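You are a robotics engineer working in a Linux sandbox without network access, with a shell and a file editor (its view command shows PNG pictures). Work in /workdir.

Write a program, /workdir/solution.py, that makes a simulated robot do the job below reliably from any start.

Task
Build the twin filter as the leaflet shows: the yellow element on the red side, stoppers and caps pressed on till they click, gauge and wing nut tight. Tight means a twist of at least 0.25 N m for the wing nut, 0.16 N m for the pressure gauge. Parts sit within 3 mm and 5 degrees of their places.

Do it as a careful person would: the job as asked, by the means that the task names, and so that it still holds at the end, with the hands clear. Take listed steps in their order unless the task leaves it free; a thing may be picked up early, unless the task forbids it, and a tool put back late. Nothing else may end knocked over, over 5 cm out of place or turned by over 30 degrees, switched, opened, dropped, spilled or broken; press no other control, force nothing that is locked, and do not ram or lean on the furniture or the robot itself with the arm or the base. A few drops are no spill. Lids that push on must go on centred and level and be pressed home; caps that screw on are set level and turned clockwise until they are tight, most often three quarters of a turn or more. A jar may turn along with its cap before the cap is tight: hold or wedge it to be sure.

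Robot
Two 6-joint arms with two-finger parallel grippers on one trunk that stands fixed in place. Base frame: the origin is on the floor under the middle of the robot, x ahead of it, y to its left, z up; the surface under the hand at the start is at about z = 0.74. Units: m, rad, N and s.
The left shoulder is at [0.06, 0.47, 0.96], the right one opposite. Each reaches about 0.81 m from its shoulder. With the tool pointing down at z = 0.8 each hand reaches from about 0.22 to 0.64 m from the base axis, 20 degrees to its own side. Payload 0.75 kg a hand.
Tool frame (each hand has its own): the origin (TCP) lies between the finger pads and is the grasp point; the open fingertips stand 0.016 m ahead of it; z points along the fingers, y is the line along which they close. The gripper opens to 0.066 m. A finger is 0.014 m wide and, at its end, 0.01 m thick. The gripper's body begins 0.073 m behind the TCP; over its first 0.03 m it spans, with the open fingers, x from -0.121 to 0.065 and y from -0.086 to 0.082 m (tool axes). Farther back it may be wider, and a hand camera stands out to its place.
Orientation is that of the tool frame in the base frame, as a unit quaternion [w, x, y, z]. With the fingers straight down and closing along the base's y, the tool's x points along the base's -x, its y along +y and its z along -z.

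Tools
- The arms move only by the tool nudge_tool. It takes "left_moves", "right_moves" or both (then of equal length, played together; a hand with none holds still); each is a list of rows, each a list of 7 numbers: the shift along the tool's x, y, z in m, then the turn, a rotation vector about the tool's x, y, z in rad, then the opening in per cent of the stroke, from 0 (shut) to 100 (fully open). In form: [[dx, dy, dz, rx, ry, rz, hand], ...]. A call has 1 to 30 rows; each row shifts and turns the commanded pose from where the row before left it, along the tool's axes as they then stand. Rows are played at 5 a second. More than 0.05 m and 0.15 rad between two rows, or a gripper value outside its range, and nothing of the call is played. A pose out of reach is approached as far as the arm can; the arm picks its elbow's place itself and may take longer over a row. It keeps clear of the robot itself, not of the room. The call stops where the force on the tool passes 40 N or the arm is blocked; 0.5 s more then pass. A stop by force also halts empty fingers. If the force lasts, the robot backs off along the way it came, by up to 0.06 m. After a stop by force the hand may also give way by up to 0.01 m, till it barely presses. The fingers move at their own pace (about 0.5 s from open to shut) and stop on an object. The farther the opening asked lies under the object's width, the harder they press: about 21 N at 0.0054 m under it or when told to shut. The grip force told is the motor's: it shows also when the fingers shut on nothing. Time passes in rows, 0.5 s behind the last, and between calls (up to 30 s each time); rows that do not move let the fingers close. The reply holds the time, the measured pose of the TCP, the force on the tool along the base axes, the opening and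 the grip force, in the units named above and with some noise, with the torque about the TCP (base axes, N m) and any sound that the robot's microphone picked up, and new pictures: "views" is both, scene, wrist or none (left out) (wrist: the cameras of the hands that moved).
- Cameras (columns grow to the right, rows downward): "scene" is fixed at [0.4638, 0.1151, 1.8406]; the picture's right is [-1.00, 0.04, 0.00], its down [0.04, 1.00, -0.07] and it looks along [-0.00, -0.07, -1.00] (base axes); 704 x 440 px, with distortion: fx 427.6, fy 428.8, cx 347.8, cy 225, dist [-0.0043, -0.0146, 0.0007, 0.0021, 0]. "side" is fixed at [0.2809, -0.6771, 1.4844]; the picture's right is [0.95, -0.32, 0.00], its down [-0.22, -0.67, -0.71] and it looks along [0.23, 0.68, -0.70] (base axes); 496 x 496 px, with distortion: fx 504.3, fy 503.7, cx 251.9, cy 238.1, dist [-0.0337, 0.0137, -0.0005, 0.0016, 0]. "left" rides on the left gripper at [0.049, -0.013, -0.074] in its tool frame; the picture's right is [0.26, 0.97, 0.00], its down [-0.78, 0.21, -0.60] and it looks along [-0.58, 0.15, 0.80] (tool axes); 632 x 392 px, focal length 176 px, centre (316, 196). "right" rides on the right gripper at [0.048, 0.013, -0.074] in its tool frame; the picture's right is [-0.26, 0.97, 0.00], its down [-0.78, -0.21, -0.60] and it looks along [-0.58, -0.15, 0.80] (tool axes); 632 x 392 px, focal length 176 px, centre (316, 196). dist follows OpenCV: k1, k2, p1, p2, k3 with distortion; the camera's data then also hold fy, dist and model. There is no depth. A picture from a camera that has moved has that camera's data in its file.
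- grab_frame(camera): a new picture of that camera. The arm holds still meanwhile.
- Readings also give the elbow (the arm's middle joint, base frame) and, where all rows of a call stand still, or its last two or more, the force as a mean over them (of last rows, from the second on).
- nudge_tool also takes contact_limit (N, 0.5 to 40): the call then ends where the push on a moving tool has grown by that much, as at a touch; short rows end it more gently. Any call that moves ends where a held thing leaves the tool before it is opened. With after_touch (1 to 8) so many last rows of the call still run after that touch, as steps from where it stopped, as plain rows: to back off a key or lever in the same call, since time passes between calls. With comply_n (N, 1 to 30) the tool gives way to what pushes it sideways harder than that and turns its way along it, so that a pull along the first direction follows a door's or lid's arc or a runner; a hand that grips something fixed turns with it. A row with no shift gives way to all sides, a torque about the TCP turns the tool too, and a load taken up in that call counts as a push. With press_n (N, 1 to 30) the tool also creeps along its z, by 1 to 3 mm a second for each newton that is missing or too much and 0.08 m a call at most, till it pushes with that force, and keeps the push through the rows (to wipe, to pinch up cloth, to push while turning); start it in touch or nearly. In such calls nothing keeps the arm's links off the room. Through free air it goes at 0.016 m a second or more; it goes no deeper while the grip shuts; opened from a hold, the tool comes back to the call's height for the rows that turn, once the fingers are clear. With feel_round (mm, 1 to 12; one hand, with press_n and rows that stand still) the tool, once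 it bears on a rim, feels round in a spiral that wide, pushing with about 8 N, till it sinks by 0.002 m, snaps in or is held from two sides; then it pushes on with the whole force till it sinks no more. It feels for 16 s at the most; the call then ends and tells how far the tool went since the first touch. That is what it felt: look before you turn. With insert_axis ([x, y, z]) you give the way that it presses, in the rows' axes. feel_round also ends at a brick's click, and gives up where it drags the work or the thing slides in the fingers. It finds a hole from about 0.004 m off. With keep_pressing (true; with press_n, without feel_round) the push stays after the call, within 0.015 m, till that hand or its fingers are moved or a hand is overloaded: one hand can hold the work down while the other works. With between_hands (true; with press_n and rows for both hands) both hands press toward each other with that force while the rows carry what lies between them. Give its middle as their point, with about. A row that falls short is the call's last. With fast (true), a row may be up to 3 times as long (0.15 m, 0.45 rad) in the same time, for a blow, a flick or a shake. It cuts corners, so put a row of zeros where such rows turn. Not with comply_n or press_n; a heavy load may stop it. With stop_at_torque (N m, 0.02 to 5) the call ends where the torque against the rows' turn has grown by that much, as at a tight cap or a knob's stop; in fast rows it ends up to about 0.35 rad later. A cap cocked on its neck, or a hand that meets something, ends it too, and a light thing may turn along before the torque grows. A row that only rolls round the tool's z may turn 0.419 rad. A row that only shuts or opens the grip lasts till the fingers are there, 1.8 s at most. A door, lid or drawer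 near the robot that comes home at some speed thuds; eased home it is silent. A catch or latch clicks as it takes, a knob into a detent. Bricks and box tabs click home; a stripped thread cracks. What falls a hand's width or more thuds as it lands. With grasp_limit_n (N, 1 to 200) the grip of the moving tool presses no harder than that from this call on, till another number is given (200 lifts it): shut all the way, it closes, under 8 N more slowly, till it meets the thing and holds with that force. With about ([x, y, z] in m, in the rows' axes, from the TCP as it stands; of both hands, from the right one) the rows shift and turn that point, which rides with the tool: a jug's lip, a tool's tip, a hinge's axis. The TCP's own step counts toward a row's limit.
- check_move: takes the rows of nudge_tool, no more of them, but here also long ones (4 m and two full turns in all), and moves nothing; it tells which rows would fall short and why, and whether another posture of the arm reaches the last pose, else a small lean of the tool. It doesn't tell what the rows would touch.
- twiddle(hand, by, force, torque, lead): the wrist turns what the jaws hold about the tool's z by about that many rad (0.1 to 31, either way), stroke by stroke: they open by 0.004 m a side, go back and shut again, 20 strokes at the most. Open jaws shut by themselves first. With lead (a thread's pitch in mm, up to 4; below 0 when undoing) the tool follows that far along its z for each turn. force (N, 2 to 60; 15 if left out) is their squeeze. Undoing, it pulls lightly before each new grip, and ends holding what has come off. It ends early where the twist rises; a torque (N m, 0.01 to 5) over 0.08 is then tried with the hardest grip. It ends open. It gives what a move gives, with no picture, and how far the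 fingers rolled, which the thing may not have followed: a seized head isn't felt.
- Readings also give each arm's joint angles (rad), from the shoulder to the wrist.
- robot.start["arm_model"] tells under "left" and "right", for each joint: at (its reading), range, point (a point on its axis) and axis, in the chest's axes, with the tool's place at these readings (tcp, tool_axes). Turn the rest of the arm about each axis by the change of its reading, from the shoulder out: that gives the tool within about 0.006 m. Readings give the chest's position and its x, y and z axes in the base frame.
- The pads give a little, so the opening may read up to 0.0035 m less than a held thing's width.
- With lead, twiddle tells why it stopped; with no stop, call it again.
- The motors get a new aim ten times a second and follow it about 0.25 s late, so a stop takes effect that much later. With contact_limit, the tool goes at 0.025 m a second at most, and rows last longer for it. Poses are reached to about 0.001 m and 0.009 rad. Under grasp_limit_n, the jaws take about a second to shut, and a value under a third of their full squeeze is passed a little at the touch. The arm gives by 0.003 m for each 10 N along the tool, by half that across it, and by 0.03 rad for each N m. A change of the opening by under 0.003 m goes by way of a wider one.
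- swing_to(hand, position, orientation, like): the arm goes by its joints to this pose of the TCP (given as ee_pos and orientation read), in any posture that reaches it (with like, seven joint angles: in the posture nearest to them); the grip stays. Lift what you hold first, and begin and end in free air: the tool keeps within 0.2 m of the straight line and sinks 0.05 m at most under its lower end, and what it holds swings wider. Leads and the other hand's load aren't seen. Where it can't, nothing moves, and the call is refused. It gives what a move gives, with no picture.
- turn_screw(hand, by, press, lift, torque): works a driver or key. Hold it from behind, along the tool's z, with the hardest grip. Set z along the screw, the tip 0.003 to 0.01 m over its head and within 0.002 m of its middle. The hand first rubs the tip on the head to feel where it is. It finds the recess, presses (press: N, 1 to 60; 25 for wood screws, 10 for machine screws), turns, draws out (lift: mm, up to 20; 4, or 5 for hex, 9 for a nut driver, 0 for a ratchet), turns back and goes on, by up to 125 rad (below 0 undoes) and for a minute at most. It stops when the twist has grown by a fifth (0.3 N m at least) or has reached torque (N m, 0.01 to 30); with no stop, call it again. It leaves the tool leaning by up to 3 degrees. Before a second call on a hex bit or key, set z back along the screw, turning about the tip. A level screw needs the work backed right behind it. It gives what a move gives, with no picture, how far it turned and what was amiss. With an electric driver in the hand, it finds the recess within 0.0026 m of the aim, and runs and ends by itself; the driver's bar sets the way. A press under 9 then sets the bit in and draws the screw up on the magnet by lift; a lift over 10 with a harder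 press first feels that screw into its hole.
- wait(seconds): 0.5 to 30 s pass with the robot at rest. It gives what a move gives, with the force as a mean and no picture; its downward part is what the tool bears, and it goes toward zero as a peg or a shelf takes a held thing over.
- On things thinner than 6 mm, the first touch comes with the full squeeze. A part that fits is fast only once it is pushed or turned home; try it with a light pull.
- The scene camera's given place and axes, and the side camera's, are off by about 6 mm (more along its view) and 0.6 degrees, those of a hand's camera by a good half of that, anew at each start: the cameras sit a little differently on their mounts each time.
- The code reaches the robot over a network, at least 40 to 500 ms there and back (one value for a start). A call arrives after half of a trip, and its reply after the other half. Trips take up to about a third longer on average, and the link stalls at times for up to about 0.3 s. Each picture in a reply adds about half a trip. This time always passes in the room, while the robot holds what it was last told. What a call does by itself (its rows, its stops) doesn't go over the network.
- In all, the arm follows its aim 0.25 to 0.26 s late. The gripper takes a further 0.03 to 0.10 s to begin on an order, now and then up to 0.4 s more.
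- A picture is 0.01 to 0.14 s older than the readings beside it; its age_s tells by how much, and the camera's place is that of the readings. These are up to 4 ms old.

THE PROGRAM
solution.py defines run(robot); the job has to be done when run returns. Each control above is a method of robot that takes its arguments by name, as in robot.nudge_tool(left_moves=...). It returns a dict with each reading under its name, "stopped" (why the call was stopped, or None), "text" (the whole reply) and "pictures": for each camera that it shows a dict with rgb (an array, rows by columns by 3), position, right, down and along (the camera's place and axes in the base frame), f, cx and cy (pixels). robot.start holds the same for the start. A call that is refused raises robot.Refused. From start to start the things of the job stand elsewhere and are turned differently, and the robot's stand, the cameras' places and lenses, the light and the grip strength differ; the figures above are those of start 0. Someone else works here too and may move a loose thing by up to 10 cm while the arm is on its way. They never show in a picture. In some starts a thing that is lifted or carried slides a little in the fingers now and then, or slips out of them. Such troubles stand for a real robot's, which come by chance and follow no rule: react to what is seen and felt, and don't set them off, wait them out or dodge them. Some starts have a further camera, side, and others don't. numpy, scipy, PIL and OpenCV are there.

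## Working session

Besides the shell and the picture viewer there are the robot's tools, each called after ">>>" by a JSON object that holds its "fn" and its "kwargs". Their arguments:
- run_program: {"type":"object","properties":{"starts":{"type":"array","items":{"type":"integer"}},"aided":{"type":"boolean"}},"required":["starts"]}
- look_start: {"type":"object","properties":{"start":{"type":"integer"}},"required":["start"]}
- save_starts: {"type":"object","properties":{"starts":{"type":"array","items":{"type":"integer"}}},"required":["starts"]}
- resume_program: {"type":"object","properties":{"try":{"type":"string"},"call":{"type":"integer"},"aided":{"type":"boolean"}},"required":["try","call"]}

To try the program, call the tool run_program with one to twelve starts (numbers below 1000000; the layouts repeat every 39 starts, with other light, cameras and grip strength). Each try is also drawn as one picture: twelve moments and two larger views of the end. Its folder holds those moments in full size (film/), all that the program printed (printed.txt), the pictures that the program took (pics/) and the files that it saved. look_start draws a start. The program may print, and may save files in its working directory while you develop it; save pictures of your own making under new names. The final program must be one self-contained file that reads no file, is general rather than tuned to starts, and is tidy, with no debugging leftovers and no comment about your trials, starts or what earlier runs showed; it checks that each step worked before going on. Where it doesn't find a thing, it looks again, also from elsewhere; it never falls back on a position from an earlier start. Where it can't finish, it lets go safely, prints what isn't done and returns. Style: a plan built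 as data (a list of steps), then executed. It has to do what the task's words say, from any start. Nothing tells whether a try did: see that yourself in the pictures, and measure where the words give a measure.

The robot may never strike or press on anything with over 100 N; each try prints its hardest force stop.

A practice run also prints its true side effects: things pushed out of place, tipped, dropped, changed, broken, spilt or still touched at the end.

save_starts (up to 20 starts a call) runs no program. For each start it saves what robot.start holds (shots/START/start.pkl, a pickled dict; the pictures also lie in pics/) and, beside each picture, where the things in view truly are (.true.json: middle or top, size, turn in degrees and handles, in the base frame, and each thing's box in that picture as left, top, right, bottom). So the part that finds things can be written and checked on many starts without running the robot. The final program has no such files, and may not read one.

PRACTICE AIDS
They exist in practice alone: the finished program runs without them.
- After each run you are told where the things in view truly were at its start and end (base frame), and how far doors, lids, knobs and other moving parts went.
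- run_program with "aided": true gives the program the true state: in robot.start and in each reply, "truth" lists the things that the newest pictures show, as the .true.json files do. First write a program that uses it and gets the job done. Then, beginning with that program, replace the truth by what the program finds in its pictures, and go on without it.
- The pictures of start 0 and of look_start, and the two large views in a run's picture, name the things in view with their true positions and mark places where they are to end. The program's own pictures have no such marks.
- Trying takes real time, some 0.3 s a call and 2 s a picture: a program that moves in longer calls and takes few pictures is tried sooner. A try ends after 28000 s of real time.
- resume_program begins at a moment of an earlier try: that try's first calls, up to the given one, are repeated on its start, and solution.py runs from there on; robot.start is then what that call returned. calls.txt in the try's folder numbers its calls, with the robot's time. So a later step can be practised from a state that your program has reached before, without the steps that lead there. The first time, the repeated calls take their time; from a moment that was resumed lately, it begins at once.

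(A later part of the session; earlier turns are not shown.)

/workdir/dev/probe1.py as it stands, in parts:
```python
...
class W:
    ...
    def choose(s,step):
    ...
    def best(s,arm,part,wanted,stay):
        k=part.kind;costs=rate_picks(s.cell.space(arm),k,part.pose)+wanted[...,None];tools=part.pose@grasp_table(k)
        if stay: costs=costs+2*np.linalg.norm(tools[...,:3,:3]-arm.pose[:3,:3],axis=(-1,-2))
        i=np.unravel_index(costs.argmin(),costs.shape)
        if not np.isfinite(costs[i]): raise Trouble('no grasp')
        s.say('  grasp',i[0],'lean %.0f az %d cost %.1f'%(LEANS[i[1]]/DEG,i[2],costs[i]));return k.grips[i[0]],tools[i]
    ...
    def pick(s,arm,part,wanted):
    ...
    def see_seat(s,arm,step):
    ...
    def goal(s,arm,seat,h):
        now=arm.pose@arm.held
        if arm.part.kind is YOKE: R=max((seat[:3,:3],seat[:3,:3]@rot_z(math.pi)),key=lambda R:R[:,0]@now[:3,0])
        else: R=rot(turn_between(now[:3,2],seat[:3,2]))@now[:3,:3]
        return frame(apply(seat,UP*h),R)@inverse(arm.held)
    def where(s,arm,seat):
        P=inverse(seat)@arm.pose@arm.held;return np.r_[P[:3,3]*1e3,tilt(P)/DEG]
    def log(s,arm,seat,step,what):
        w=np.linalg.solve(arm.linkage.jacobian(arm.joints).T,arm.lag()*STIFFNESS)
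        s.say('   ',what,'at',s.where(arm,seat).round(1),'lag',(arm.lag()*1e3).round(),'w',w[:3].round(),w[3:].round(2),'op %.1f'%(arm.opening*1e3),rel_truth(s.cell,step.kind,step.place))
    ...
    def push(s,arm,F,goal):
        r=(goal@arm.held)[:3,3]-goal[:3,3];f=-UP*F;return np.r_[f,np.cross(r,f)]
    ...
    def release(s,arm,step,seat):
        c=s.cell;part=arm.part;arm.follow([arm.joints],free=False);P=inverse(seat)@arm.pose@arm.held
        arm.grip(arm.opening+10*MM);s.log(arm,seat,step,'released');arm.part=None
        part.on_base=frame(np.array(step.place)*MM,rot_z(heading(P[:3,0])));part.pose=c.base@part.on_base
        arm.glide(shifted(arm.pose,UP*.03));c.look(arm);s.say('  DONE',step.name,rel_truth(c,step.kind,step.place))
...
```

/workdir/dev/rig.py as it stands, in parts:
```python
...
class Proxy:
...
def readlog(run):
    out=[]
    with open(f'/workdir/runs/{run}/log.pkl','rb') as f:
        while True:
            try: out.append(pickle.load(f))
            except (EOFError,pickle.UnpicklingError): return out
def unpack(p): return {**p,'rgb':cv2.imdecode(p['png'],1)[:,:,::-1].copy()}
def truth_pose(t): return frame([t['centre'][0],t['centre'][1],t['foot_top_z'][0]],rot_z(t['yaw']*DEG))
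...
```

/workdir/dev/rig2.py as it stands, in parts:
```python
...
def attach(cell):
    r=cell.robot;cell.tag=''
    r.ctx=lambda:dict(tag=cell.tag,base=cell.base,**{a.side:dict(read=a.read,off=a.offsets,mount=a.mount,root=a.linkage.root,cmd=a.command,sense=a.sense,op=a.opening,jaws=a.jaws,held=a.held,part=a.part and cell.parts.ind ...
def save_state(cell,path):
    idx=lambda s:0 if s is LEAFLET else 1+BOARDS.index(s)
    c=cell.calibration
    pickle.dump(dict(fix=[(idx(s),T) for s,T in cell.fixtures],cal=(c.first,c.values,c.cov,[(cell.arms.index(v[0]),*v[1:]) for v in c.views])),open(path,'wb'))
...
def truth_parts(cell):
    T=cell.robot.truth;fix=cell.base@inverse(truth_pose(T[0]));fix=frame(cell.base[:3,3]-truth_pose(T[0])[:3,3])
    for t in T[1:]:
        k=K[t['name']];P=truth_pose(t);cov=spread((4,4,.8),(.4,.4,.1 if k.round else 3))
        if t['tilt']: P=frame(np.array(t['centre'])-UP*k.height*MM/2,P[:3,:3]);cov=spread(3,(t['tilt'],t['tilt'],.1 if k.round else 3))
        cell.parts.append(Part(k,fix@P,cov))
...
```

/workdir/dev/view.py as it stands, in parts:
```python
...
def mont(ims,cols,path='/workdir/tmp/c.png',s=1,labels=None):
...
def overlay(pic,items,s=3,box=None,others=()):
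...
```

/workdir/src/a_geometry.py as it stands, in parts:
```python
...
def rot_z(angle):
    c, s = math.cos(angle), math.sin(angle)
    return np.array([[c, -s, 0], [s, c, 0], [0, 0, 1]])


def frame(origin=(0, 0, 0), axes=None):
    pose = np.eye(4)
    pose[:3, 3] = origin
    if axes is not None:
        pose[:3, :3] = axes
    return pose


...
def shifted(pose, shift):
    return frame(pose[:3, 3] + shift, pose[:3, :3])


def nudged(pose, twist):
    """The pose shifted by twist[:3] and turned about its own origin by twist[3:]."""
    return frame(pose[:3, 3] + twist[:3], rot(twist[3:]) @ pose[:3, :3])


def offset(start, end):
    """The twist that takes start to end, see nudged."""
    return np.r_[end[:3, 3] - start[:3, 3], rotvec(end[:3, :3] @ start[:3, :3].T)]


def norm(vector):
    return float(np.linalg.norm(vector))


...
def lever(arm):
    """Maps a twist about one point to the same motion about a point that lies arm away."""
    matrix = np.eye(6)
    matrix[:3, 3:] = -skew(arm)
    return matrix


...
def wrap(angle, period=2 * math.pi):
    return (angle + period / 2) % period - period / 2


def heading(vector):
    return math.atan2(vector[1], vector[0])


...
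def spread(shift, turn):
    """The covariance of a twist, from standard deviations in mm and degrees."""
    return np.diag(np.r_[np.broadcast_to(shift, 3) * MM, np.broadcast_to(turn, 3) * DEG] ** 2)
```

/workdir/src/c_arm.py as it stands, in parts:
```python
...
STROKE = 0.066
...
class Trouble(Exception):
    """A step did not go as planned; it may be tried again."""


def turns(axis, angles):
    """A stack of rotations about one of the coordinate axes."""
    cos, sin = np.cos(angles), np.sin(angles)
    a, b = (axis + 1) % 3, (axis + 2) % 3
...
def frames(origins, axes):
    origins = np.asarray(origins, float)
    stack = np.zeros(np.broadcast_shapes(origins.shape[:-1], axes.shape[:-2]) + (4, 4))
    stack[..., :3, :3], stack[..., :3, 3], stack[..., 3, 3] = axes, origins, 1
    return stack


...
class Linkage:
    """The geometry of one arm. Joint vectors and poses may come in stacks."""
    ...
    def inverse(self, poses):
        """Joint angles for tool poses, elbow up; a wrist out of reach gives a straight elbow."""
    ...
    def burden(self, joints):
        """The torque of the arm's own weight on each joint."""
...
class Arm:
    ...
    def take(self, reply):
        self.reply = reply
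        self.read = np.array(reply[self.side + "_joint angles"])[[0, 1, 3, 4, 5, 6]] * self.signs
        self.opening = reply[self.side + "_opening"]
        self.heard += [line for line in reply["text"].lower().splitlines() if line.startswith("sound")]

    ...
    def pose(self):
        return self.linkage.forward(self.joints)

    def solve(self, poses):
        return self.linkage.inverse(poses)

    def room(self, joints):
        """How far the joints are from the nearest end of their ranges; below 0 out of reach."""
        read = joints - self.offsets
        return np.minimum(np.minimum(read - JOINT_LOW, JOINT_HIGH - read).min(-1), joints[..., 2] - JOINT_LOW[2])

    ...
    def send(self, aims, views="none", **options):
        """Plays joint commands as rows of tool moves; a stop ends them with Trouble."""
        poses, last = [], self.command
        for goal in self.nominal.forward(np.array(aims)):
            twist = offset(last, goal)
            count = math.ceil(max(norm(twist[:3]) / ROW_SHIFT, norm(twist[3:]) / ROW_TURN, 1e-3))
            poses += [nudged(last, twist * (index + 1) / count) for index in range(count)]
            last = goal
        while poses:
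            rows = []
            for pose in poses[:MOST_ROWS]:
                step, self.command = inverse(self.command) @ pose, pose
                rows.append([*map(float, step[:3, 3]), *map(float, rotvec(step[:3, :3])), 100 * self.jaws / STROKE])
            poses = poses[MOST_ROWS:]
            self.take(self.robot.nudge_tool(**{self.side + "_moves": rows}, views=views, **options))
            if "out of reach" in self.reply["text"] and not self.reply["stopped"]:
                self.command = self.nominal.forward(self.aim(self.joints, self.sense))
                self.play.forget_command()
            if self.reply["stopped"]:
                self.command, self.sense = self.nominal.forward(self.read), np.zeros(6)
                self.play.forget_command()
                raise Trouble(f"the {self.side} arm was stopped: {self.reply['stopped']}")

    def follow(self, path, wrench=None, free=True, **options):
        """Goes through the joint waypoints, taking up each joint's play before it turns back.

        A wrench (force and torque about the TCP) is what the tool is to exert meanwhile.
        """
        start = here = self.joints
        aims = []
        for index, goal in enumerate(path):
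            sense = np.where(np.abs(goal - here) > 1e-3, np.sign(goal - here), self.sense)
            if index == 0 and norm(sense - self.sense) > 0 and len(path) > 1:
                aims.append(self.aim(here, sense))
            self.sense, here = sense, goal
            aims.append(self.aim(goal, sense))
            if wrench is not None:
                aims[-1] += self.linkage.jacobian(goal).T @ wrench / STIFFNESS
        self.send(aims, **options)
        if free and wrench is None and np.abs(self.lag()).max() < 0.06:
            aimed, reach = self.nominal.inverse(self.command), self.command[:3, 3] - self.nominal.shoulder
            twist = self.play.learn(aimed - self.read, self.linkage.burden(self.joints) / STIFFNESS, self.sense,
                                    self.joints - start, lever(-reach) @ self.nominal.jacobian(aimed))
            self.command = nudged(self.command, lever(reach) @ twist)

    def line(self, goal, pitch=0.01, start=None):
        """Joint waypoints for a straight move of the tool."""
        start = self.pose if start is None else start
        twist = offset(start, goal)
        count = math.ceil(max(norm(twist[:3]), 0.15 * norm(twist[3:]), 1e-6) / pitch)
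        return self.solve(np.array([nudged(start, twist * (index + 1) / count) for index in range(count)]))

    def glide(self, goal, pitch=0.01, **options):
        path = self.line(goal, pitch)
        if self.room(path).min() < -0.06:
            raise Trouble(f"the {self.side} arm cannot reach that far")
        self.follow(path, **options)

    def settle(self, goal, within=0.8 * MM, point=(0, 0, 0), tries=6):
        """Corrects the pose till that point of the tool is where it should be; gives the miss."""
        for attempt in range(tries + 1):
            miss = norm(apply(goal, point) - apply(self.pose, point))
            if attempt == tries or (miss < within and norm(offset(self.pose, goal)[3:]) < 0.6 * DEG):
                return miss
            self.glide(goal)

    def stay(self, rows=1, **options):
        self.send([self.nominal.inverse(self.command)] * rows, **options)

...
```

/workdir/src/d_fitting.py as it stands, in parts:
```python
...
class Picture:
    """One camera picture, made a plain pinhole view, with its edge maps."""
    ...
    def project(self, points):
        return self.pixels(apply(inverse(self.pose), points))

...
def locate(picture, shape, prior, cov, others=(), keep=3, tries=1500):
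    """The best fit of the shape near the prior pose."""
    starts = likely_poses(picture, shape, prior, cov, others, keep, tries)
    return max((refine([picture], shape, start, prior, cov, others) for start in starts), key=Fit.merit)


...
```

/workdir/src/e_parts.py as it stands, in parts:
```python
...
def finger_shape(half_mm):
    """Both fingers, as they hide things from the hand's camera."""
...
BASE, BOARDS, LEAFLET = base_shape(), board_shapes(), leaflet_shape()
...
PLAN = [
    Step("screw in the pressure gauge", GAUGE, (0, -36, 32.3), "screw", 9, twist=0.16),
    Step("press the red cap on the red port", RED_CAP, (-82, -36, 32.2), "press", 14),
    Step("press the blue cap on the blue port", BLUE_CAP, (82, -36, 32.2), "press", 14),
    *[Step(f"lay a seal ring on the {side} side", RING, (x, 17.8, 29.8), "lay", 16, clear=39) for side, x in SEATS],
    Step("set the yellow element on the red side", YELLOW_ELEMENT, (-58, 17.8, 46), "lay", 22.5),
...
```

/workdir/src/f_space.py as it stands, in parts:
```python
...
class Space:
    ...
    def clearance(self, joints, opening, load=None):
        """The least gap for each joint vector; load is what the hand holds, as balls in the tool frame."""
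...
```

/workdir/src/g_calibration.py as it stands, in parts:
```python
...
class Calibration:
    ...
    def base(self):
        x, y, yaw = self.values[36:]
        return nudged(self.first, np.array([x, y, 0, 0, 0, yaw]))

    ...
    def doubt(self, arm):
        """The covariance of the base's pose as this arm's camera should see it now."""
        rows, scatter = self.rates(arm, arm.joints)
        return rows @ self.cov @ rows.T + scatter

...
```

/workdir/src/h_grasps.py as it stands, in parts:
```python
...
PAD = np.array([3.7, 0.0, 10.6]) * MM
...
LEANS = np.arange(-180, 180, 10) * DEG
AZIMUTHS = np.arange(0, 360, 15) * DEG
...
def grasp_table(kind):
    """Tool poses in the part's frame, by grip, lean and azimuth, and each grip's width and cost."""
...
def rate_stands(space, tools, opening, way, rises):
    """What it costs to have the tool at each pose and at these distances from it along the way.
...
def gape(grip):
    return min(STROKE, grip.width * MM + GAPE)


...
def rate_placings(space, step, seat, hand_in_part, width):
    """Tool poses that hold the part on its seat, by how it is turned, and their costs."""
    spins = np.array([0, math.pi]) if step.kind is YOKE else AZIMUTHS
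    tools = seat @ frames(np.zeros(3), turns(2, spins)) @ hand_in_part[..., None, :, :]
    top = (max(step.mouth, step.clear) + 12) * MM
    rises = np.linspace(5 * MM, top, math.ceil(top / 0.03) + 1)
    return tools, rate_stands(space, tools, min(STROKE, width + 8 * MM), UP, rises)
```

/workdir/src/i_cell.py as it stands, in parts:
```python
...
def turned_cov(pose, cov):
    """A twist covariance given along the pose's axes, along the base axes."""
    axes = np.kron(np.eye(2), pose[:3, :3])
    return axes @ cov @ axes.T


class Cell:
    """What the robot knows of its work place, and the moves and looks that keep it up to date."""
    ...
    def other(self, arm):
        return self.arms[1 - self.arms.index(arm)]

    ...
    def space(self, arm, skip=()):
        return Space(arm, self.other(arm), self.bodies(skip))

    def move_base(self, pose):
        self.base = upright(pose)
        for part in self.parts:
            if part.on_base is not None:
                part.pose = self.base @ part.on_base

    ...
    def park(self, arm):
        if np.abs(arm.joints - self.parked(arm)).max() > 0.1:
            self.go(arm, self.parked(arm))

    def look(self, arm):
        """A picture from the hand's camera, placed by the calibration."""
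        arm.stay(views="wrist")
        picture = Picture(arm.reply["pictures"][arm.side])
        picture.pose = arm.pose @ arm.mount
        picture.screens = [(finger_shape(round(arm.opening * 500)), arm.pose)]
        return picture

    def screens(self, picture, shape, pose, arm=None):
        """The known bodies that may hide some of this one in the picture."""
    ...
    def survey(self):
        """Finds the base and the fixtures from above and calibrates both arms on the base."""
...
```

```bash
cd /workdir
cat > tmp/sm.py <<'E'
import sys; sys.path[:0]=['dev']
from rig2 import *
run,h,a,b=sys.argv[1],sys.argv[2],int(sys.argv[3]),int(sys.argv[4])
L=readlog(run)
class R: start=L[0]['reply']
arm=Arm(R,h);last=None
for e in L[a:b]:
    if e['call']!='nudge_tool' or h+'_moves' not in e['args']: continue
    arm.take(e['reply']);c=arm.nominal.inverse(e['ctx'][h]['cmd']);r=arm.read
    rows=np.array(e['args'][h+'_moves'])
    if last is not None:
        # commanded change from the rows alone
        P=e['ctx'][h]['cmd'].copy()
        for row in rows[::-1]: P=P@inverse(frame(row[:3],rot(row[3:6])))
        dc=c-arm.nominal.inverse(P)
        print(e['n'],len(rows),'dc',(dc*1e3).round().astype(int),'dr',((r-last)*1e3).round().astype(int),'lead',((c-r)*1e3).round().astype(int),'sense',e['ctx'][h]['sense'].astype(int))
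    last=r
print('q',r);T=e['ctx'][h]['play'][0].reshape(4,6);print(T*[[1e3],[1],[1e3],[1]]);print(arm.linkage.burden(r)/STIFFNESS*1e3)
E
python3 tmp/sm.py 009_start25 right 54 71; python3 tmp/sm.py 009_start33 right 50 78;python3 tmp/sm.py 009_start33 left 106 124
```

```text
55 29 dc [ 1056   263  -542 -1055  -229  2476] dr [ 1054   225  -532 -1059  -220  2484] lead [  0  -6 -12   3  -7  -4] sense [-1  1 -1  1 -1 -1]
56 1 dc [0 0 0 0 0 0] dr [ 0  4 -7  2  0 -2] lead [ 0 -9 -6  2 -7 -2] sense [-1  1 -1  1 -1 -1]
57 3 dc [  9  14  26 -20 -24  25] dr [  3  12  12  -6 -19  12] lead [  6  -7   8 -12 -12  10] sense [ 1  1  1 -1 -1  1]
58 1 dc [  0 -49   3  -4  -2   5] dr [  0 -12  19 -12 -12  14] lead [  6 -44 -10  -4  -1   0] sense [ 1 -1  1 -1 -1  1]
59 1 dc [  0  49 -23  11  10 -10] dr [  2  10 -22   9   7 -12] lead [ 4 -4 -9 -3  0  3] sense [ 1  1 -1  1  1 -1]
60 1 dc [ -7   0  18 -10   0   9] dr [-4  2  8 -7  0  7] lead [ 1 -6  2 -6  0  5] sense [-1  1  1 -1  1  1]
61 1 dc [0 0 0 0 0 0] dr [ 0  0  0 -5  0  7] lead [ 1 -6  2 -2  0 -1] sense [-1  1  1 -1  1  1]
62 1 dc [  6   1 -23  10  10  -5] dr [  2   2 -10   7   9  -2] lead [  5  -7 -12   2   1  -4] sense [ 1  1 -1  1  1 -1]
63 1 dc [  0 -43  15   1   0  -1] dr [ 0 -4  9  3  3 -7] lead [  5 -47  -5   0  -2   1] sense [ 1 -1  1  1  1 -1]
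64 1 dc [  0  43 -16  -9  -8   8] dr [  0   2 -14  -2  -2   4] lead [ 5 -6 -7 -7 -8  5] sense [ 1  1 -1 -1 -1  1]
65 1 dc [ 0  0 15  0  0 -7] dr [ 0  0  1 -3 -1 -4] lead [ 5 -6  7 -4 -7  2] sense [ 1  1  1 -1 -1 -1]
66 1 dc [0 0 0 0 0 0] dr [0 0 0 0 0 0] lead [ 5 -6  7 -4 -7  2] sense [ 1  1  1 -1 -1 -1]
67 1 dc [-1  5  3 -3 -8  6] dr [ 0  5  2  0 -2 -1] lead [  4  -7   8  -7 -13  10] sense [ 1  1  1 -1 -1  1]
68 1 dc [-6  5  1 -1 -6  1] dr [ -2   4   5  -7 -14   7] lead [ 0 -6  4 -2 -5  4] sense [-1  1  1 -1 -1  1]
69 1 dc [ 0  5  0  5 -5  4] dr [ 0  2 -1 -2  0 10] lead [  0  -3   6   5 -10  -3] sense [-1  1  1  1 -1  1]
70 1 dc [  7   7  -3 -16   0  14] dr [ 2  3  0 -1 -2  2] lead [ 5  1  3 -9 -8 10] sense [ 1  1  1 -1 -1  1]
q [ 1.24  0.99  0.96 -0.47  0.69  0.65]
[[ 2.11 -1.92  5.83 -0.88 -2.23  3.3 ]
 [ 0.   -0.5  -0.43 -0.07 -0.14  0.01]
 [ 2.88 13.38  2.68  3.21  2.84  3.18]
 [-0.02  0.15  0.16  0.02  0.05  0.  ]]
[ 0.   49.94 23.23 29.93 13.05 -0.96]
51 1 dc [  0   4   5  10 -14   7] dr [-1  9  0 12 -7  2] lead [  1 -11   7  -1 -12   6] sense [-1  1  1  1 -1  1]
52 1 dc [  7 -50   0  -8  -2   0] dr [ 3  0  4 -7  0  3] lead [  4 -61   3  -2 -13   3] sense [ 1 -1  1 -1 -1  1]
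53 1 dc [-7 -1  0  0  0 -8] dr [-3 -2  0 -2  0  0] lead [  1 -60   3   0 -14  -5] sense [-1 -1  1 -1 -1 -1]
54 1 dc [ 7 -2  0  3  0  0] dr [ 3 -4  0  0  0 -5] lead [  4 -58   3   4 -14   0] sense [ 1 -1  1  1 -1 -1]
55 3 dc [ -1  79   0   0 -28   0] dr [  0  30   3   0 -24   2] lead [  4  -9   0   4 -18  -2] sense [ 1  1  1  1 -1 -1]
56 1 dc [ -6   4 -18   0  -3   0] dr [ -5   0  -2   6 -18  -9] lead [  3  -5 -16  -2  -3   7] sense [-1  1 -1  1 -1 -1]
57 3 dc [0 0 0 0 0 0] dr [ 0  2  0  0 -2  7] lead [  3  -7 -16  -2  -1   0] sense [-1  1 -1  1 -1 -1]
58 2 dc [0 0 0 0 0 0] dr [ 0  0 -1  0  0  0] lead [  3  -7 -15  -2  -1   0] sense [-1  1 -1  1 -1 -1]
59 5 dc [  -3 -103   -2    3   56    0] dr [  0 -58  -5   0  53  -2] lead [ -1 -53 -12   1   2   2] sense [-1 -1 -1  1  1 -1]
60 1 dc [0 0 0 0 0 0] dr [0 0 0 0 1 0] lead [ -1 -53 -11   1   1   2] sense [-1 -1 -1  1  1 -1]
61 11 dc [ 149 -312  539  -76 -196  107] dr [ 145 -318  528  -76 -193  112] lead [  4 -47   0   2  -2  -2] sense [ 1 -1  1 -1 -1  1]
62 1 dc [0 0 0 0 0 0] dr [ 2 -1  6 -1 -4  2] lead [  2 -46  -6   1   2  -4] sense [ 1 -1  1 -1 -1  1]
63 1 dc [  4  61 -11 -20 -19  17] dr [  6  15   0 -25 -14  22] lead [  0   1 -18   7  -4  -9] sense [ 1  1 -1 -1 -1  1]
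64 1 dc [-8  1  0  6  0 -9] dr [ -5   6  -2   7  -2 -10] lead [ -3  -4 -16   5  -1  -7] sense [-1  1 -1  1 -1 -1]
65 1 dc [  0 -47   0   0  11   0] dr [ -3  -4  -4   7   7 -11] lead [  0 -47 -13  -2   3   4] sense [-1 -1 -1  1  1 -1]
66 1 dc [  6   0  17  -4 -11   7] dr [  0  -3  11   0 -10   6] lead [  7 -44  -6  -6   2   5] sense [ 1 -1  1 -1 -1  1]
67 1 dc [0 0 0 0 0 0] dr [ 2  0  0 -1  0  1] lead [  5 -44  -6  -5   2   4] sense [ 1 -1  1 -1 -1  1]
68 1 dc [  0  46 -19  -3  10   3] dr [ 1  1 -5 -7  9  6] lead [  4   1 -20  -1   2   1] sense [ 1  1 -1 -1  1  1]
69 1 dc [ 0  0 -1  0 -9  0] dr [ 0  4 -6 -4  0  5] lead [  4  -2 -16   3  -6  -4] sense [ 1  1 -1 -1 -1  1]
70 1 dc [  0 -46  15   3   0  -5] dr [ 2  0  0  4 -4 -9] lead [  2 -48   0   1  -3   1] sense [ 1 -1  1  1 -1 -1]
71 1 dc [-6  0  0 -2  0  4] dr [-5 -4  6  3 -3 -3] lead [  1 -44  -6  -4   0   8] sense [-1 -1  1 -1 -1  1]
72 1 dc [0 0 0 0 0 0] dr [ 0 -1  0  0  0  0] lead [  1 -43  -6  -4   0   8] sense [-1 -1  1 -1 -1  1]
73 1 dc [  8  52 -19  -7   9   6] dr [  5   7   0 -10   1  12] lead [  4   2 -24  -1   9   2] sense [ 1  1 -1 -1  1  1]
74 1 dc [  0   6   1  -1 -14   2] dr [ 2 10 -7 -2  0  3] lead [  2  -3 -16   0  -5   1] sense [ 1  1 -1 -1 -1  1]
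75 1 dc [-5  6 16 -1 -7  1] dr [-2  4  0  0 -5 -1] lead [-1 -1 -1 -1 -7  3] sense [-1  1  1 -1 -1  1]
76 1 dc [ 0  6  1 -1 -7  2] dr [ 0  5  1  2 -8  0] lead [-1 -1 -1 -4 -5  5] sense [-1  1  1 -1 -1  1]
77 1 dc [ 0  6  1 -1 -7  2] dr [ 0  7  0  0 -6  0] lead [-1 -2  0 -5 -6  7] sense [-1  1  1 -1 -1  1]
q [ 0.93  0.7   1.46 -0.12  0.64  0.07]
[[ 1.24  2.29 -1.25  1.02  5.29  0.86]
 [ 0.01 -0.6  -0.44 -0.09 -0.29 -0.07]
 [ 2.43 10.44  1.67  0.84  3.55  1.62]
 [-0.01  0.28  0.27  0.05  0.01  0.05]]
[ 0.   42.84 20.42  5.76 11.93 -0.85]
107 15 dc [ -63 -435  762  -77 -292  299] dr [ -58 -445  746  -82 -285  298] lead [ -4 -42   0   9  -6  -2] sense [-1 -1  1  1 -1  1]
108 1 dc [0 0 0 0 0 0] dr [-3  0  0  5  0  0] lead [ -1 -42   0   3  -6  -1] sense [-1 -1  1  1 -1  1]
109 1 dc [ 16  51  22 -61 -56  56] dr [ 10  11  26 -53 -61  48] lead [ 5 -2 -4 -5 -1  6] sense [ 1  1  1 -1 -1  1]
110 1 dc [  2   0 -17  -4   8   3] dr [ 4  3 -4 -6  5  7] lead [  3  -5 -18  -3   3   2] sense [ 1  1 -1 -1  1  1]
111 1 dc [  0 -40   0   0   0  -6] dr [ 3  0 -3 -6  0 -2] lead [  0 -45 -15   3   3  -2] sense [ 1 -1 -1 -1  1 -1]
112 1 dc [-6  0 16  7  0  0] dr [-3 -5  7  6 -1  2] lead [ -4 -40  -6   4   4  -4] sense [-1 -1  1  1  1 -1]
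113 1 dc [0 0 0 0 0 0] dr [ 0  0  0  0 -2  0] lead [ -4 -40  -6   4   6  -4] sense [-1 -1  1  1  1 -1]
114 1 dc [ 10  40 -12 -22 -15  22] dr [  1   2   0 -11 -10  10] lead [  5  -3 -18  -7   1   8] sense [ 1  1 -1 -1 -1  1]
115 1 dc [ 0  0  0 -2  7  2] dr [ 4  5  0 -5  3  7] lead [  1  -7 -18  -3   5   3] sense [ 1  1 -1 -1  1  1]
116 1 dc [  0 -40   0   0   0  -7] dr [ 2 -4 -2 -5  0  0] lead [ -1 -44 -16   1   5  -4] sense [ 1 -1 -1 -1  1 -1]
117 1 dc [-6  0  0  7  0  0] dr [-2 -1  0  0  0  2] lead [ -5 -43 -16   8   5  -6] sense [-1 -1 -1  1  1 -1]
118 1 dc [0 0 0 0 0 0] dr [ 0 -2  0  0 -2  0] lead [ -5 -41 -16   8   7  -6] sense [-1 -1 -1  1  1 -1]
119 1 dc [  8  47  -6 -15   6  14] dr [ 0 12 -5 -7  9  5] lead [  3  -6 -17   0   4   3] sense [ 1  1 -1 -1  1  1]
120 1 dc [  0   6  15  -2 -13   4] dr [ 2  7  0  0 -5  2] lead [ 1 -7 -1 -2 -4  4] sense [ 1  1  1 -1 -1  1]
121 1 dc [ 0  6  1 -1 -7  1] dr [  0   7   1   0 -11   0] lead [ 1 -8 -1 -3  0  5] sense [ 1  1  1 -1 -1  1]
122 1 dc [ 0  6  1 -1 -7  0] dr [ 0  5  0  0 -5  0] lead [ 1 -6  0 -4 -3  5] sense [ 1  1  1 -1 -1  1]
123 1 dc [ 0  6  1 -1 -7  1] dr [ 0  6  0  0 -7  0] lead [ 1 -6  1 -5 -3  6] sense [ 1  1  1 -1 -1  1]
q [-0.77  0.56  1.7  -0.13  0.72  0.3 ]
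[[-1.65  0.94 -0.93  2.03  4.71 -0.19]
 [-0.01 -0.65 -0.48 -0.08 -0.41 -0.11]
 [ 2.75  8.95  1.55  2.37  2.3   3.47]
 [-0.01  0.28  0.29  0.07  0.06  0.01]]
[ 0.   38.01 18.39  8.36  7.3  -0.49]
```

```bash
cd /workdir; cat > tmp/hp.py <<'E'
import sys; sys.path[:0]=['dev']
from rig2 import *
from view import *
def views(run,L=None):
    L=L or readlog(run)
    class R: start=L[0]['reply']
    arms={h:Arm(R,h) for h in SIDES}
    for e in L[1:]:
        if e['call']!='nudge_tool': continue
        h=[k for k in SIDES if k+'_moves' in e['args']][0];a=arms[h];d=e['ctx'][h];a.take(e['reply']);a.offsets,a.mount,a.linkage,a.held=d['off'],d['mount'],Linkage(d['root']),d['held']
        pic=None
        if h in e['reply'].get('pictures',{}):
            pic=Picture(unpack(e['reply']['pictures'][h]));pic.pose=a.pose@a.mount;pic.screens=[(finger_shape(round(a.opening*500)),a.pose)]
        yield e,a,pic
if __name__=='__main__':
    ims=[]
    for run,ns in (('009_start25',(54,61,91,98)),('009_start33',(60,67,106,113))):
        for e,a,pic in views(run):
            d=e['ctx'][a.side]
            if any(n-5<=e['n']<=n for n in ns[::2]):
                print(run,e['n'],[(t['tilt'],t['foot_top_z']) for t in e['reply']['truth'] if 'cap' in t['name']],'op %.1f'%(a.opening*1e3))
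            if e['n'] in ns:
                o=overlay(pic,[(CAP_SHAPE,a.pose@a.held)],5,None,pic.screens);c=(pic.project((a.pose@a.held)[:3,3]+UP*.009)*5).astype(int)
                ims.append(o[c[1]-220:c[1]+220,c[0]-220:c[0]+220])
    mont(ims,4)
E
python3 tmp/hp.py
```

```text
009_start25 49 [(0, [0.74, 0.758]), (0, [0.74, 0.758])] op 37.1
009_start25 50 [(0, [0.74, 0.758]), (0, [0.74, 0.758])] op 37.1
009_start25 51 [(0, [0.74, 0.758]), (0, [0.74, 0.758])] op 22.9
009_start25 52 [(0, [0.74, 0.758]), (0, [0.74, 0.758])] op 22.9
009_start25 53 [(0, [0.769, 0.787]), (0, [0.74, 0.758])] op 22.9
009_start25 54 [(0, [0.769, 0.787]), (0, [0.74, 0.758])] op 22.9
009_start25 86 [(0, [0.774, 0.792]), (0, [0.74, 0.758])] op 36.7
009_start25 87 [(0, [0.774, 0.792]), (0, [0.74, 0.758])] op 36.7
009_start25 88 [(0, [0.774, 0.792]), (0, [0.74, 0.758])] op 22.3
009_start25 89 [(0, [0.774, 0.792]), (0, [0.74, 0.758])] op 22.3
009_start25 90 [(0, [0.774, 0.792]), (1, [0.763, 0.782])] op 22.3
009_start25 91 [(0, [0.774, 0.792]), (1, [0.764, 0.782])] op 22.3
009_start33 55 [(0, [0.74, 0.758]), (0, [0.74, 0.758])] op 36.9
009_start33 56 [(0, [0.74, 0.758]), (0, [0.74, 0.758])] op 36.9
009_start33 57 [(1, [0.74, 0.759]), (0, [0.74, 0.758])] op 22.6
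009_start33 58 [(1, [0.74, 0.759]), (0, [0.74, 0.758])] op 22.6
009_start33 59 [(1, [0.775, 0.793]), (0, [0.74, 0.758])] op 22.6
009_start33 60 [(1, [0.775, 0.794]), (0, [0.74, 0.758])] op 22.6
009_start33 101 [(0, [0.773, 0.791]), (0, [0.74, 0.758])] op 37.1
009_start33 102 [(0, [0.773, 0.791]), (0, [0.74, 0.758])] op 37.1
009_start33 103 [(0, [0.773, 0.791]), (0, [0.74, 0.758])] op 23.2
009_start33 104 [(0, [0.773, 0.791]), (0, [0.74, 0.758])] op 23.2
009_start33 105 [(0, [0.773, 0.791]), (0, [0.772, 0.79])] op 23.2
009_start33 106 [(0, [0.773, 0.791]), (0, [0.772, 0.791])] op 23.2
```

View /workdir/tmp/c.png

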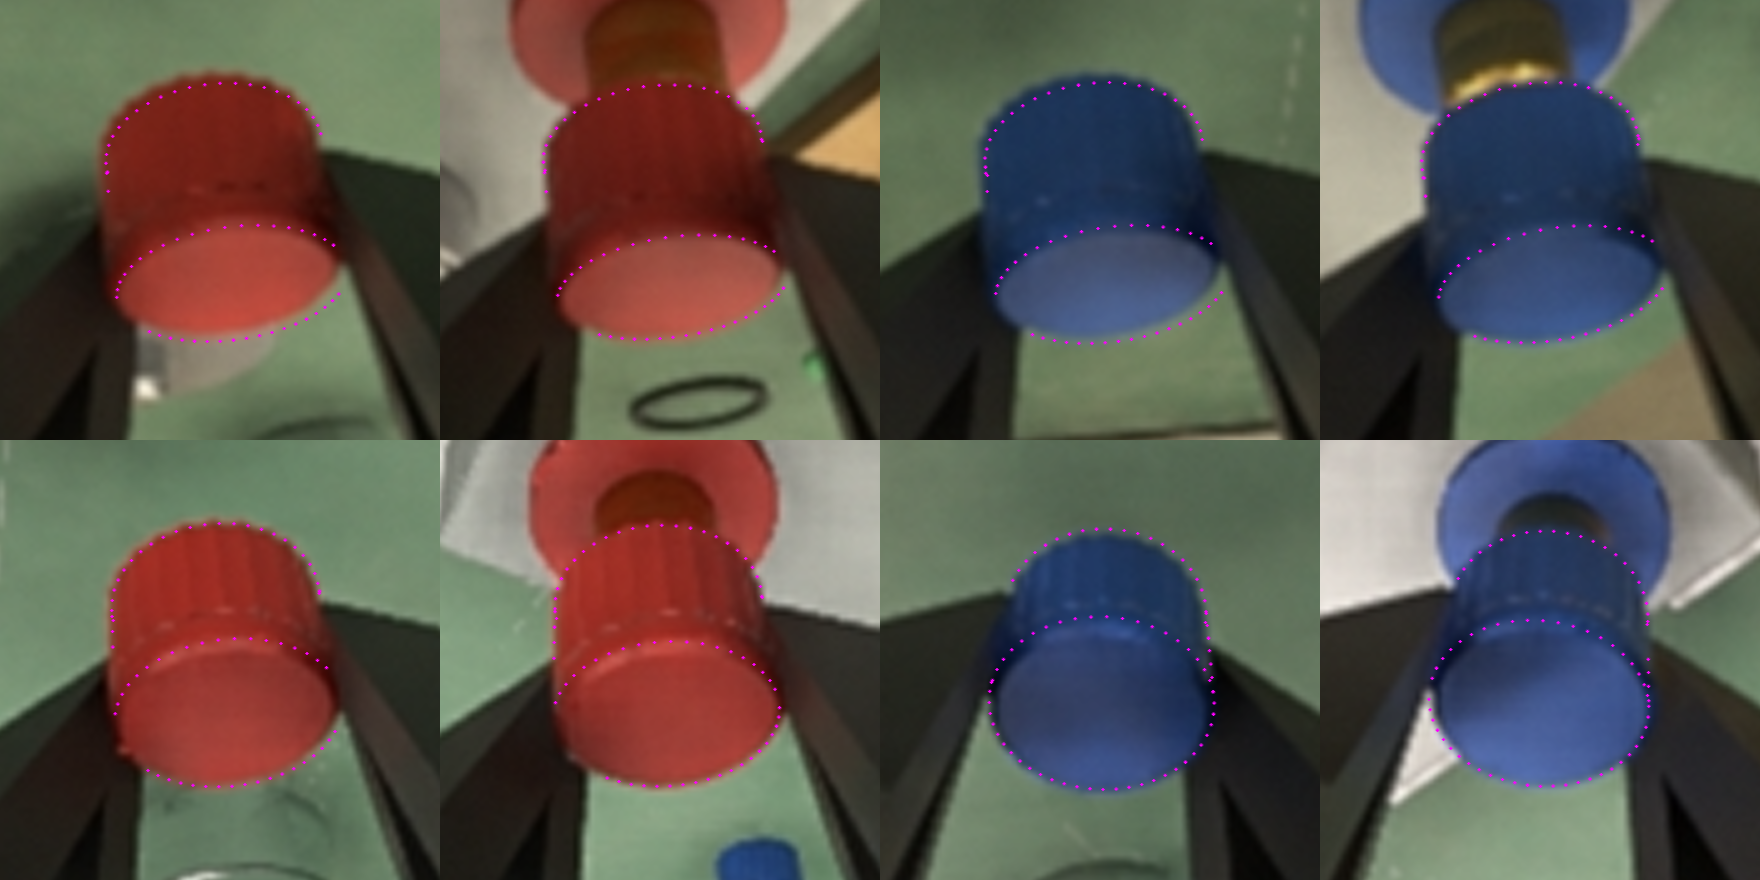

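```bash
cd /workdir; python3 - <<'E'
p='src/c_arm.py';s=open(p).read()
s=s.replace('if line.startswith("sound")]','if line.startswith("heard")]')
s=s.replace('''    """A step did not go as planned; it may be tried again."""
''','''    """A step did not go as planned; it may be tried again."""


class Stopped(Trouble):
    """The robot ended a move by itself."""
''')
s=s.replace('raise Trouble(f"the {self.side} arm was stopped','raise Stopped(f"the {self.side} arm was stopped')
s=s.replace('''        self.send(aims, **options)
        if free''','''        self.send(aims + aims[-1:] * 2, **options)
        if free''')
open(p,'w').write(s)
p='src/h_grasps.py';s=open(p).read()
s=s.replace('''    return tools, rate_stands(space, tools, min(STROKE, width + 8 * MM), UP, rises)''','''    raised = frames(tools[..., :3, 3] + UP * 2 * MM, tools[..., :3, :3])
    return tools, rate_stands(space, raised, min(STROKE, width + 8 * MM), UP, rises)


def stroke_runs(arm, tools, costs):
    """For each spin, by how many steps the tool can go on clockwise from there, half a turn at most."""
    joints = arm.solve(tools)
    linked = np.isfinite(costs + np.roll(costs, 1, -1)) & (np.abs(joints - np.roll(joints, 1, -2)).max(-1) < 0.6)
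    steps = np.array([np.roll(linked, step, -1) for step in range(len(AZIMUTHS) // 2)])
    return np.cumprod(steps, 0).sum(0)''')
open(p,'w').write(s)
p='src/e_parts.py';s=open(p).read()
s=s.replace('"screw", 9, twist=0.16','"screw", 9, twist=0.16').replace("(-82, -36, 32.2)","(-82, -36, 32.5)").replace("(82, -36, 32.2)","(82, -36, 32.5)")
open(p,'w').write(s)
E
cat > dev/probe2.py <<'E'
from probe1 import *
TIGHT=spread((1.2,.6,1.2),(.7,.8,.7));LOOSE=spread((3,.6,3),(1.2,8,1.2))
class W2(W):
    def see_held(s,arm,pic):
        if not hasattr(arm,'prior') or arm.prior[0] is not arm.part: arm.prior=(arm.part,arm.held)
        k=arm.part.kind;H=arm.prior[1];P=arm.pose@H;L=lever(H[:3,3]-PAD)
        f,g=[locate(pic,k.shape,P,turned_cov(arm.pose,L@C@L.T),pic.screens,keep=2,tries=n) for C,n in((TIGHT,300),(LOOSE,800))]
        s.say('  held %.2f/%.2f %d'%(f.score,g.score,f.count),tw(offset(H,inverse(arm.pose)@f.pose)),'loose',tw(offset(H,inverse(arm.pose)@g.pose)),'op %.1f'%(arm.opening*1e3))
        if g.score>f.score+.08: f=g;arm.prior=(arm.part,inverse(arm.pose)@g.pose);s.say('  SLIP')
        arm.held=inverse(arm.pose)@f.pose
    def bring(s,arm,step):
        c=s.cell;seat=c.base@frame(np.array(step.place)*MM)
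        tools,costs=rate_placings(c.space(arm),step,seat,inverse(arm.held),arm.opening)
        if not np.isfinite(costs.min()): raise Trouble('no placing')
        if step.way=='screw': costs=costs-.5*stroke_runs(arm,tools,costs)
        j=costs.argmin()
        top=max(step.mouth,step.clear)*MM;c.go(arm,arm.solve(shifted(tools[j],UP*(top+.012))))
        seat=s.see_seat(arm,step)
        if step.clear:
            arm.settle(s.goal(arm,seat,top+.005),2*MM,arm.held[:3,3],3);s.log(arm,seat,step,'top');arm.glide(s.goal(arm,seat,step.mouth*MM+.010));seat=s.see_seat(arm,step)
        return seat
    def lower(s,arm,step,seat):
        land={'lay':1.5,'press':4,'screw':step.mouth-2}[step.way]
        for attempt in range(5):
            for h in (7,4.5,2.5,2.5,2.5):
                arm.glide(s.goal(arm,seat,(step.mouth+h)*MM));s.log(arm,seat,step,'hover')
                if h==4.5: seat=s.see_seat(arm,step)
                if h==2.5 and norm(s.where(arm,seat)[:2])<.7: break
            for h in np.arange(step.mouth-.5,-4,-3):
                arm.glide(s.goal(arm,seat,h*MM),free=False);s.log(arm,seat,step,'to %.0f'%h)
                if s.where(arm,seat)[2]>h+2.5: break
            if s.where(arm,seat)[2]<land: return seat
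            s.say('  STUCK');seat=s.see_seat(arm,step);s.log(arm,seat,step,'stuck')
            if s.where(arm,seat)[2]<land or attempt==2: return seat
            arm.glide(shifted(arm.pose,UP*(step.mouth+7-s.where(arm,seat)[2])*MM),free=False)
        return seat
    def do(s,step):
        c=s.cell;c.tag=step.name;cost,arm,part,pl=s.choose(step);s.say('STEP',step.name,arm.side,'%.1f'%cost)
        if not np.isfinite(cost): raise Trouble('not direct')
        c.park(c.other(arm));s.pick(arm,part,pl);seat=s.bring(arm,step);seat=s.lower(arm,step,seat)
        if step.way=='press':
            n=len(arm.heard);g=s.goal(arm,seat,s.where(arm,seat)[2]*MM)
            for F in (4,7,10,13,16,19,22):
                arm.follow([arm.solve(g)],wrench=s.push(arm,F,g));s.log(arm,seat,step,'F %d'%F)
                if arm.heard[n:]: break
        if step.way=='screw': s.screw(arm,step,seat)
        s.release(arm,step,seat)
    def screw(s,arm,step,seat):
        c=s.cell;part=arm.part;k=step.kind;turned=0;h0=s.where(arm,seat)[2]*MM;tight=False
        for n in range(30):
            P=arm.pose@arm.held;g=s.goal(arm,seat,(inverse(seat)@P)[2,3]);S=c.space(arm)
            tools=np.array([seat@frame(axes=rot_z(-a))@inverse(seat)@g for a in np.arange(37)*5*DEG]);Q=arm.solve(tools)
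            ok=(arm.room(Q)>-.02)&(S.clearance(Q,arm.opening+.008)>.5*MM)&(np.abs(np.diff(Q,axis=0,prepend=Q[:1])).max(1)<.3);m=len(ok) if ok.all() else ok.argmin()
            fine=tight or 'fine' in s.__dict__
            def ang(): return wrap(heading(g[:3,1])-heading(arm.pose[:3,1])-1.5)+1.5
            if not fine:
                try: arm.follow(Q[:m],wrench=s.push(arm,4,g),stop_at_torque=.25)
                except Stopped as e: s.say('  STOP',e);tight=True
                s.log(arm,seat,step,'stroke %d %d deg got %.1f tq %.2f'%(n,(m-1)*5,ang()/DEG,arm.reply[arm.side+'_ft_torque'][2]))
            if tight:
                hi=0
                for i in range(max(0,int(ang()/DEG/5)),m):
                    arm.follow(Q[i:i+1],wrench=s.push(arm,s.F,g));b=i*5-ang()/DEG
                    s.log(arm,seat,step,'fine %d behind %.1f tq %.2f'%(i*5,b,arm.reply[arm.side+'_ft_torque'][2]))
                    hi+=b>2.5
                    if hi>6: return
                s.count=getattr(s,'count',0)+1
                if s.count>2: return
            turned+=ang();P=arm.pose@arm.held;yaw=heading((inverse(seat)@P)[:3,0])
            arm.follow([arm.joints],free=False);arm.grip(arm.opening+12*MM);arm.part=None
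            part.on_base=frame(np.array(step.place)*MM+UP*max(0,h0-turned/2/math.pi*1.4*MM),rot_z(yaw));part.pose=c.base@part.on_base
            pic=c.look(arm);f=locate(pic,BASE,c.base,c.calibration.doubt(arm)+spread((2,2,.3),(.1,.1,1)),c.screens(pic,BASE,c.base,arm),tries=600);c.move_base(f.pose)
            seat=f.pose@frame(np.array(step.place)*MM);P=f.pose@part.on_base
            f2=locate(pic,k.shape,P,spread((.5,.5,2),(.3,.3,.1 if k.round else 8)),c.screens(pic,k.shape,P,arm),tries=600)
            s.say('  regrip base %.2f part %.2f'%(f.score,f2.score),tw(offset(P,f2.pose)),'h %.1f'%((inverse(seat)@f2.pose)[2,3]*1e3))
            P=nudged(P,offset(P,f2.pose)*(0,0,1,0,0,1));part.pose=P;part.on_base=inverse(f.pose)@P
            S=c.space(arm,[part]);best=None
            for grip,tb in zip(k.grips,grasp_table(k)):
                T=P@frames(np.zeros(3),turns(2,AZIMUTHS))@tb[:,0][:,None];co=grip.cost+rate_stands(S,T,min(STROKE,grip.width*MM+.010),UP,(.005,.02));r=stroke_runs(arm,T,co)
                sc=co-.6*r+.5*np.abs(LEANS-LEANS[np.abs(tb[:,0,2,2]-arm.pose[2,2]).argmin()])[:,None]*0
                if not k.round: sc[:,np.arange(24)%12!=0]=np.inf
                i=np.unravel_index(sc.argmin(),sc.shape)
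                if best is None or sc[i]<best[0]: best=(sc[i],grip,T[i],r[i],LEANS[i[0]])
            _,grip,T,r,lean=best;s.say('  next grip',grip.width,'run',r*15,'lean %.0f'%(lean/DEG))
            over=(k.height-grip.tips+6)*MM;arm.glide(shifted(arm.pose,UP*over));arm.jaws=gape(grip)
            c.go(arm,arm.solve(shifted(T,UP*over)));arm.settle(shifted(T,UP*(over-.003)),1.5*MM,PAD,2);arm.glide(T,free=False);arm.grip(0);arm.stay(2)
            arm.part=part;arm.held=inverse(T)@P;s.say('  regripped %.1f'%(arm.opening*1e3),tw(offset(T,arm.pose)))
def main(robot,steps,F=4):
    cell=Cell(Proxy(robot));attach(cell);cell.survey();save_state(cell,'state.pkl');truth_parts(cell);w=W2(cell);w.F=F
    cell.robot.say('base vs truth',tw(offset(truth_pose(cell.robot.start['truth'][0]),cell.base)))
    for st in steps:
        try: w.do(st)
        except Trouble as e:
            w.say('TROUBLE',e);print(st.name,e)
            for a in cell.arms:
                if a.part: print('holding');return
E
cat > solution.py <<'E'
import sys; sys.path.insert(0,'/workdir/dev')
from probe2 import *
def run(robot):
    k=int(os.getcwd().split('start')[-1])
    main(robot,PLAN[:1] if k in (26,31) else PLAN[3:],4 if k in (26,25) else 12)
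E
python3 -c "
import sys; sys.path.insert(0,'dev')
import probe2"
```

```text
(no output)
```

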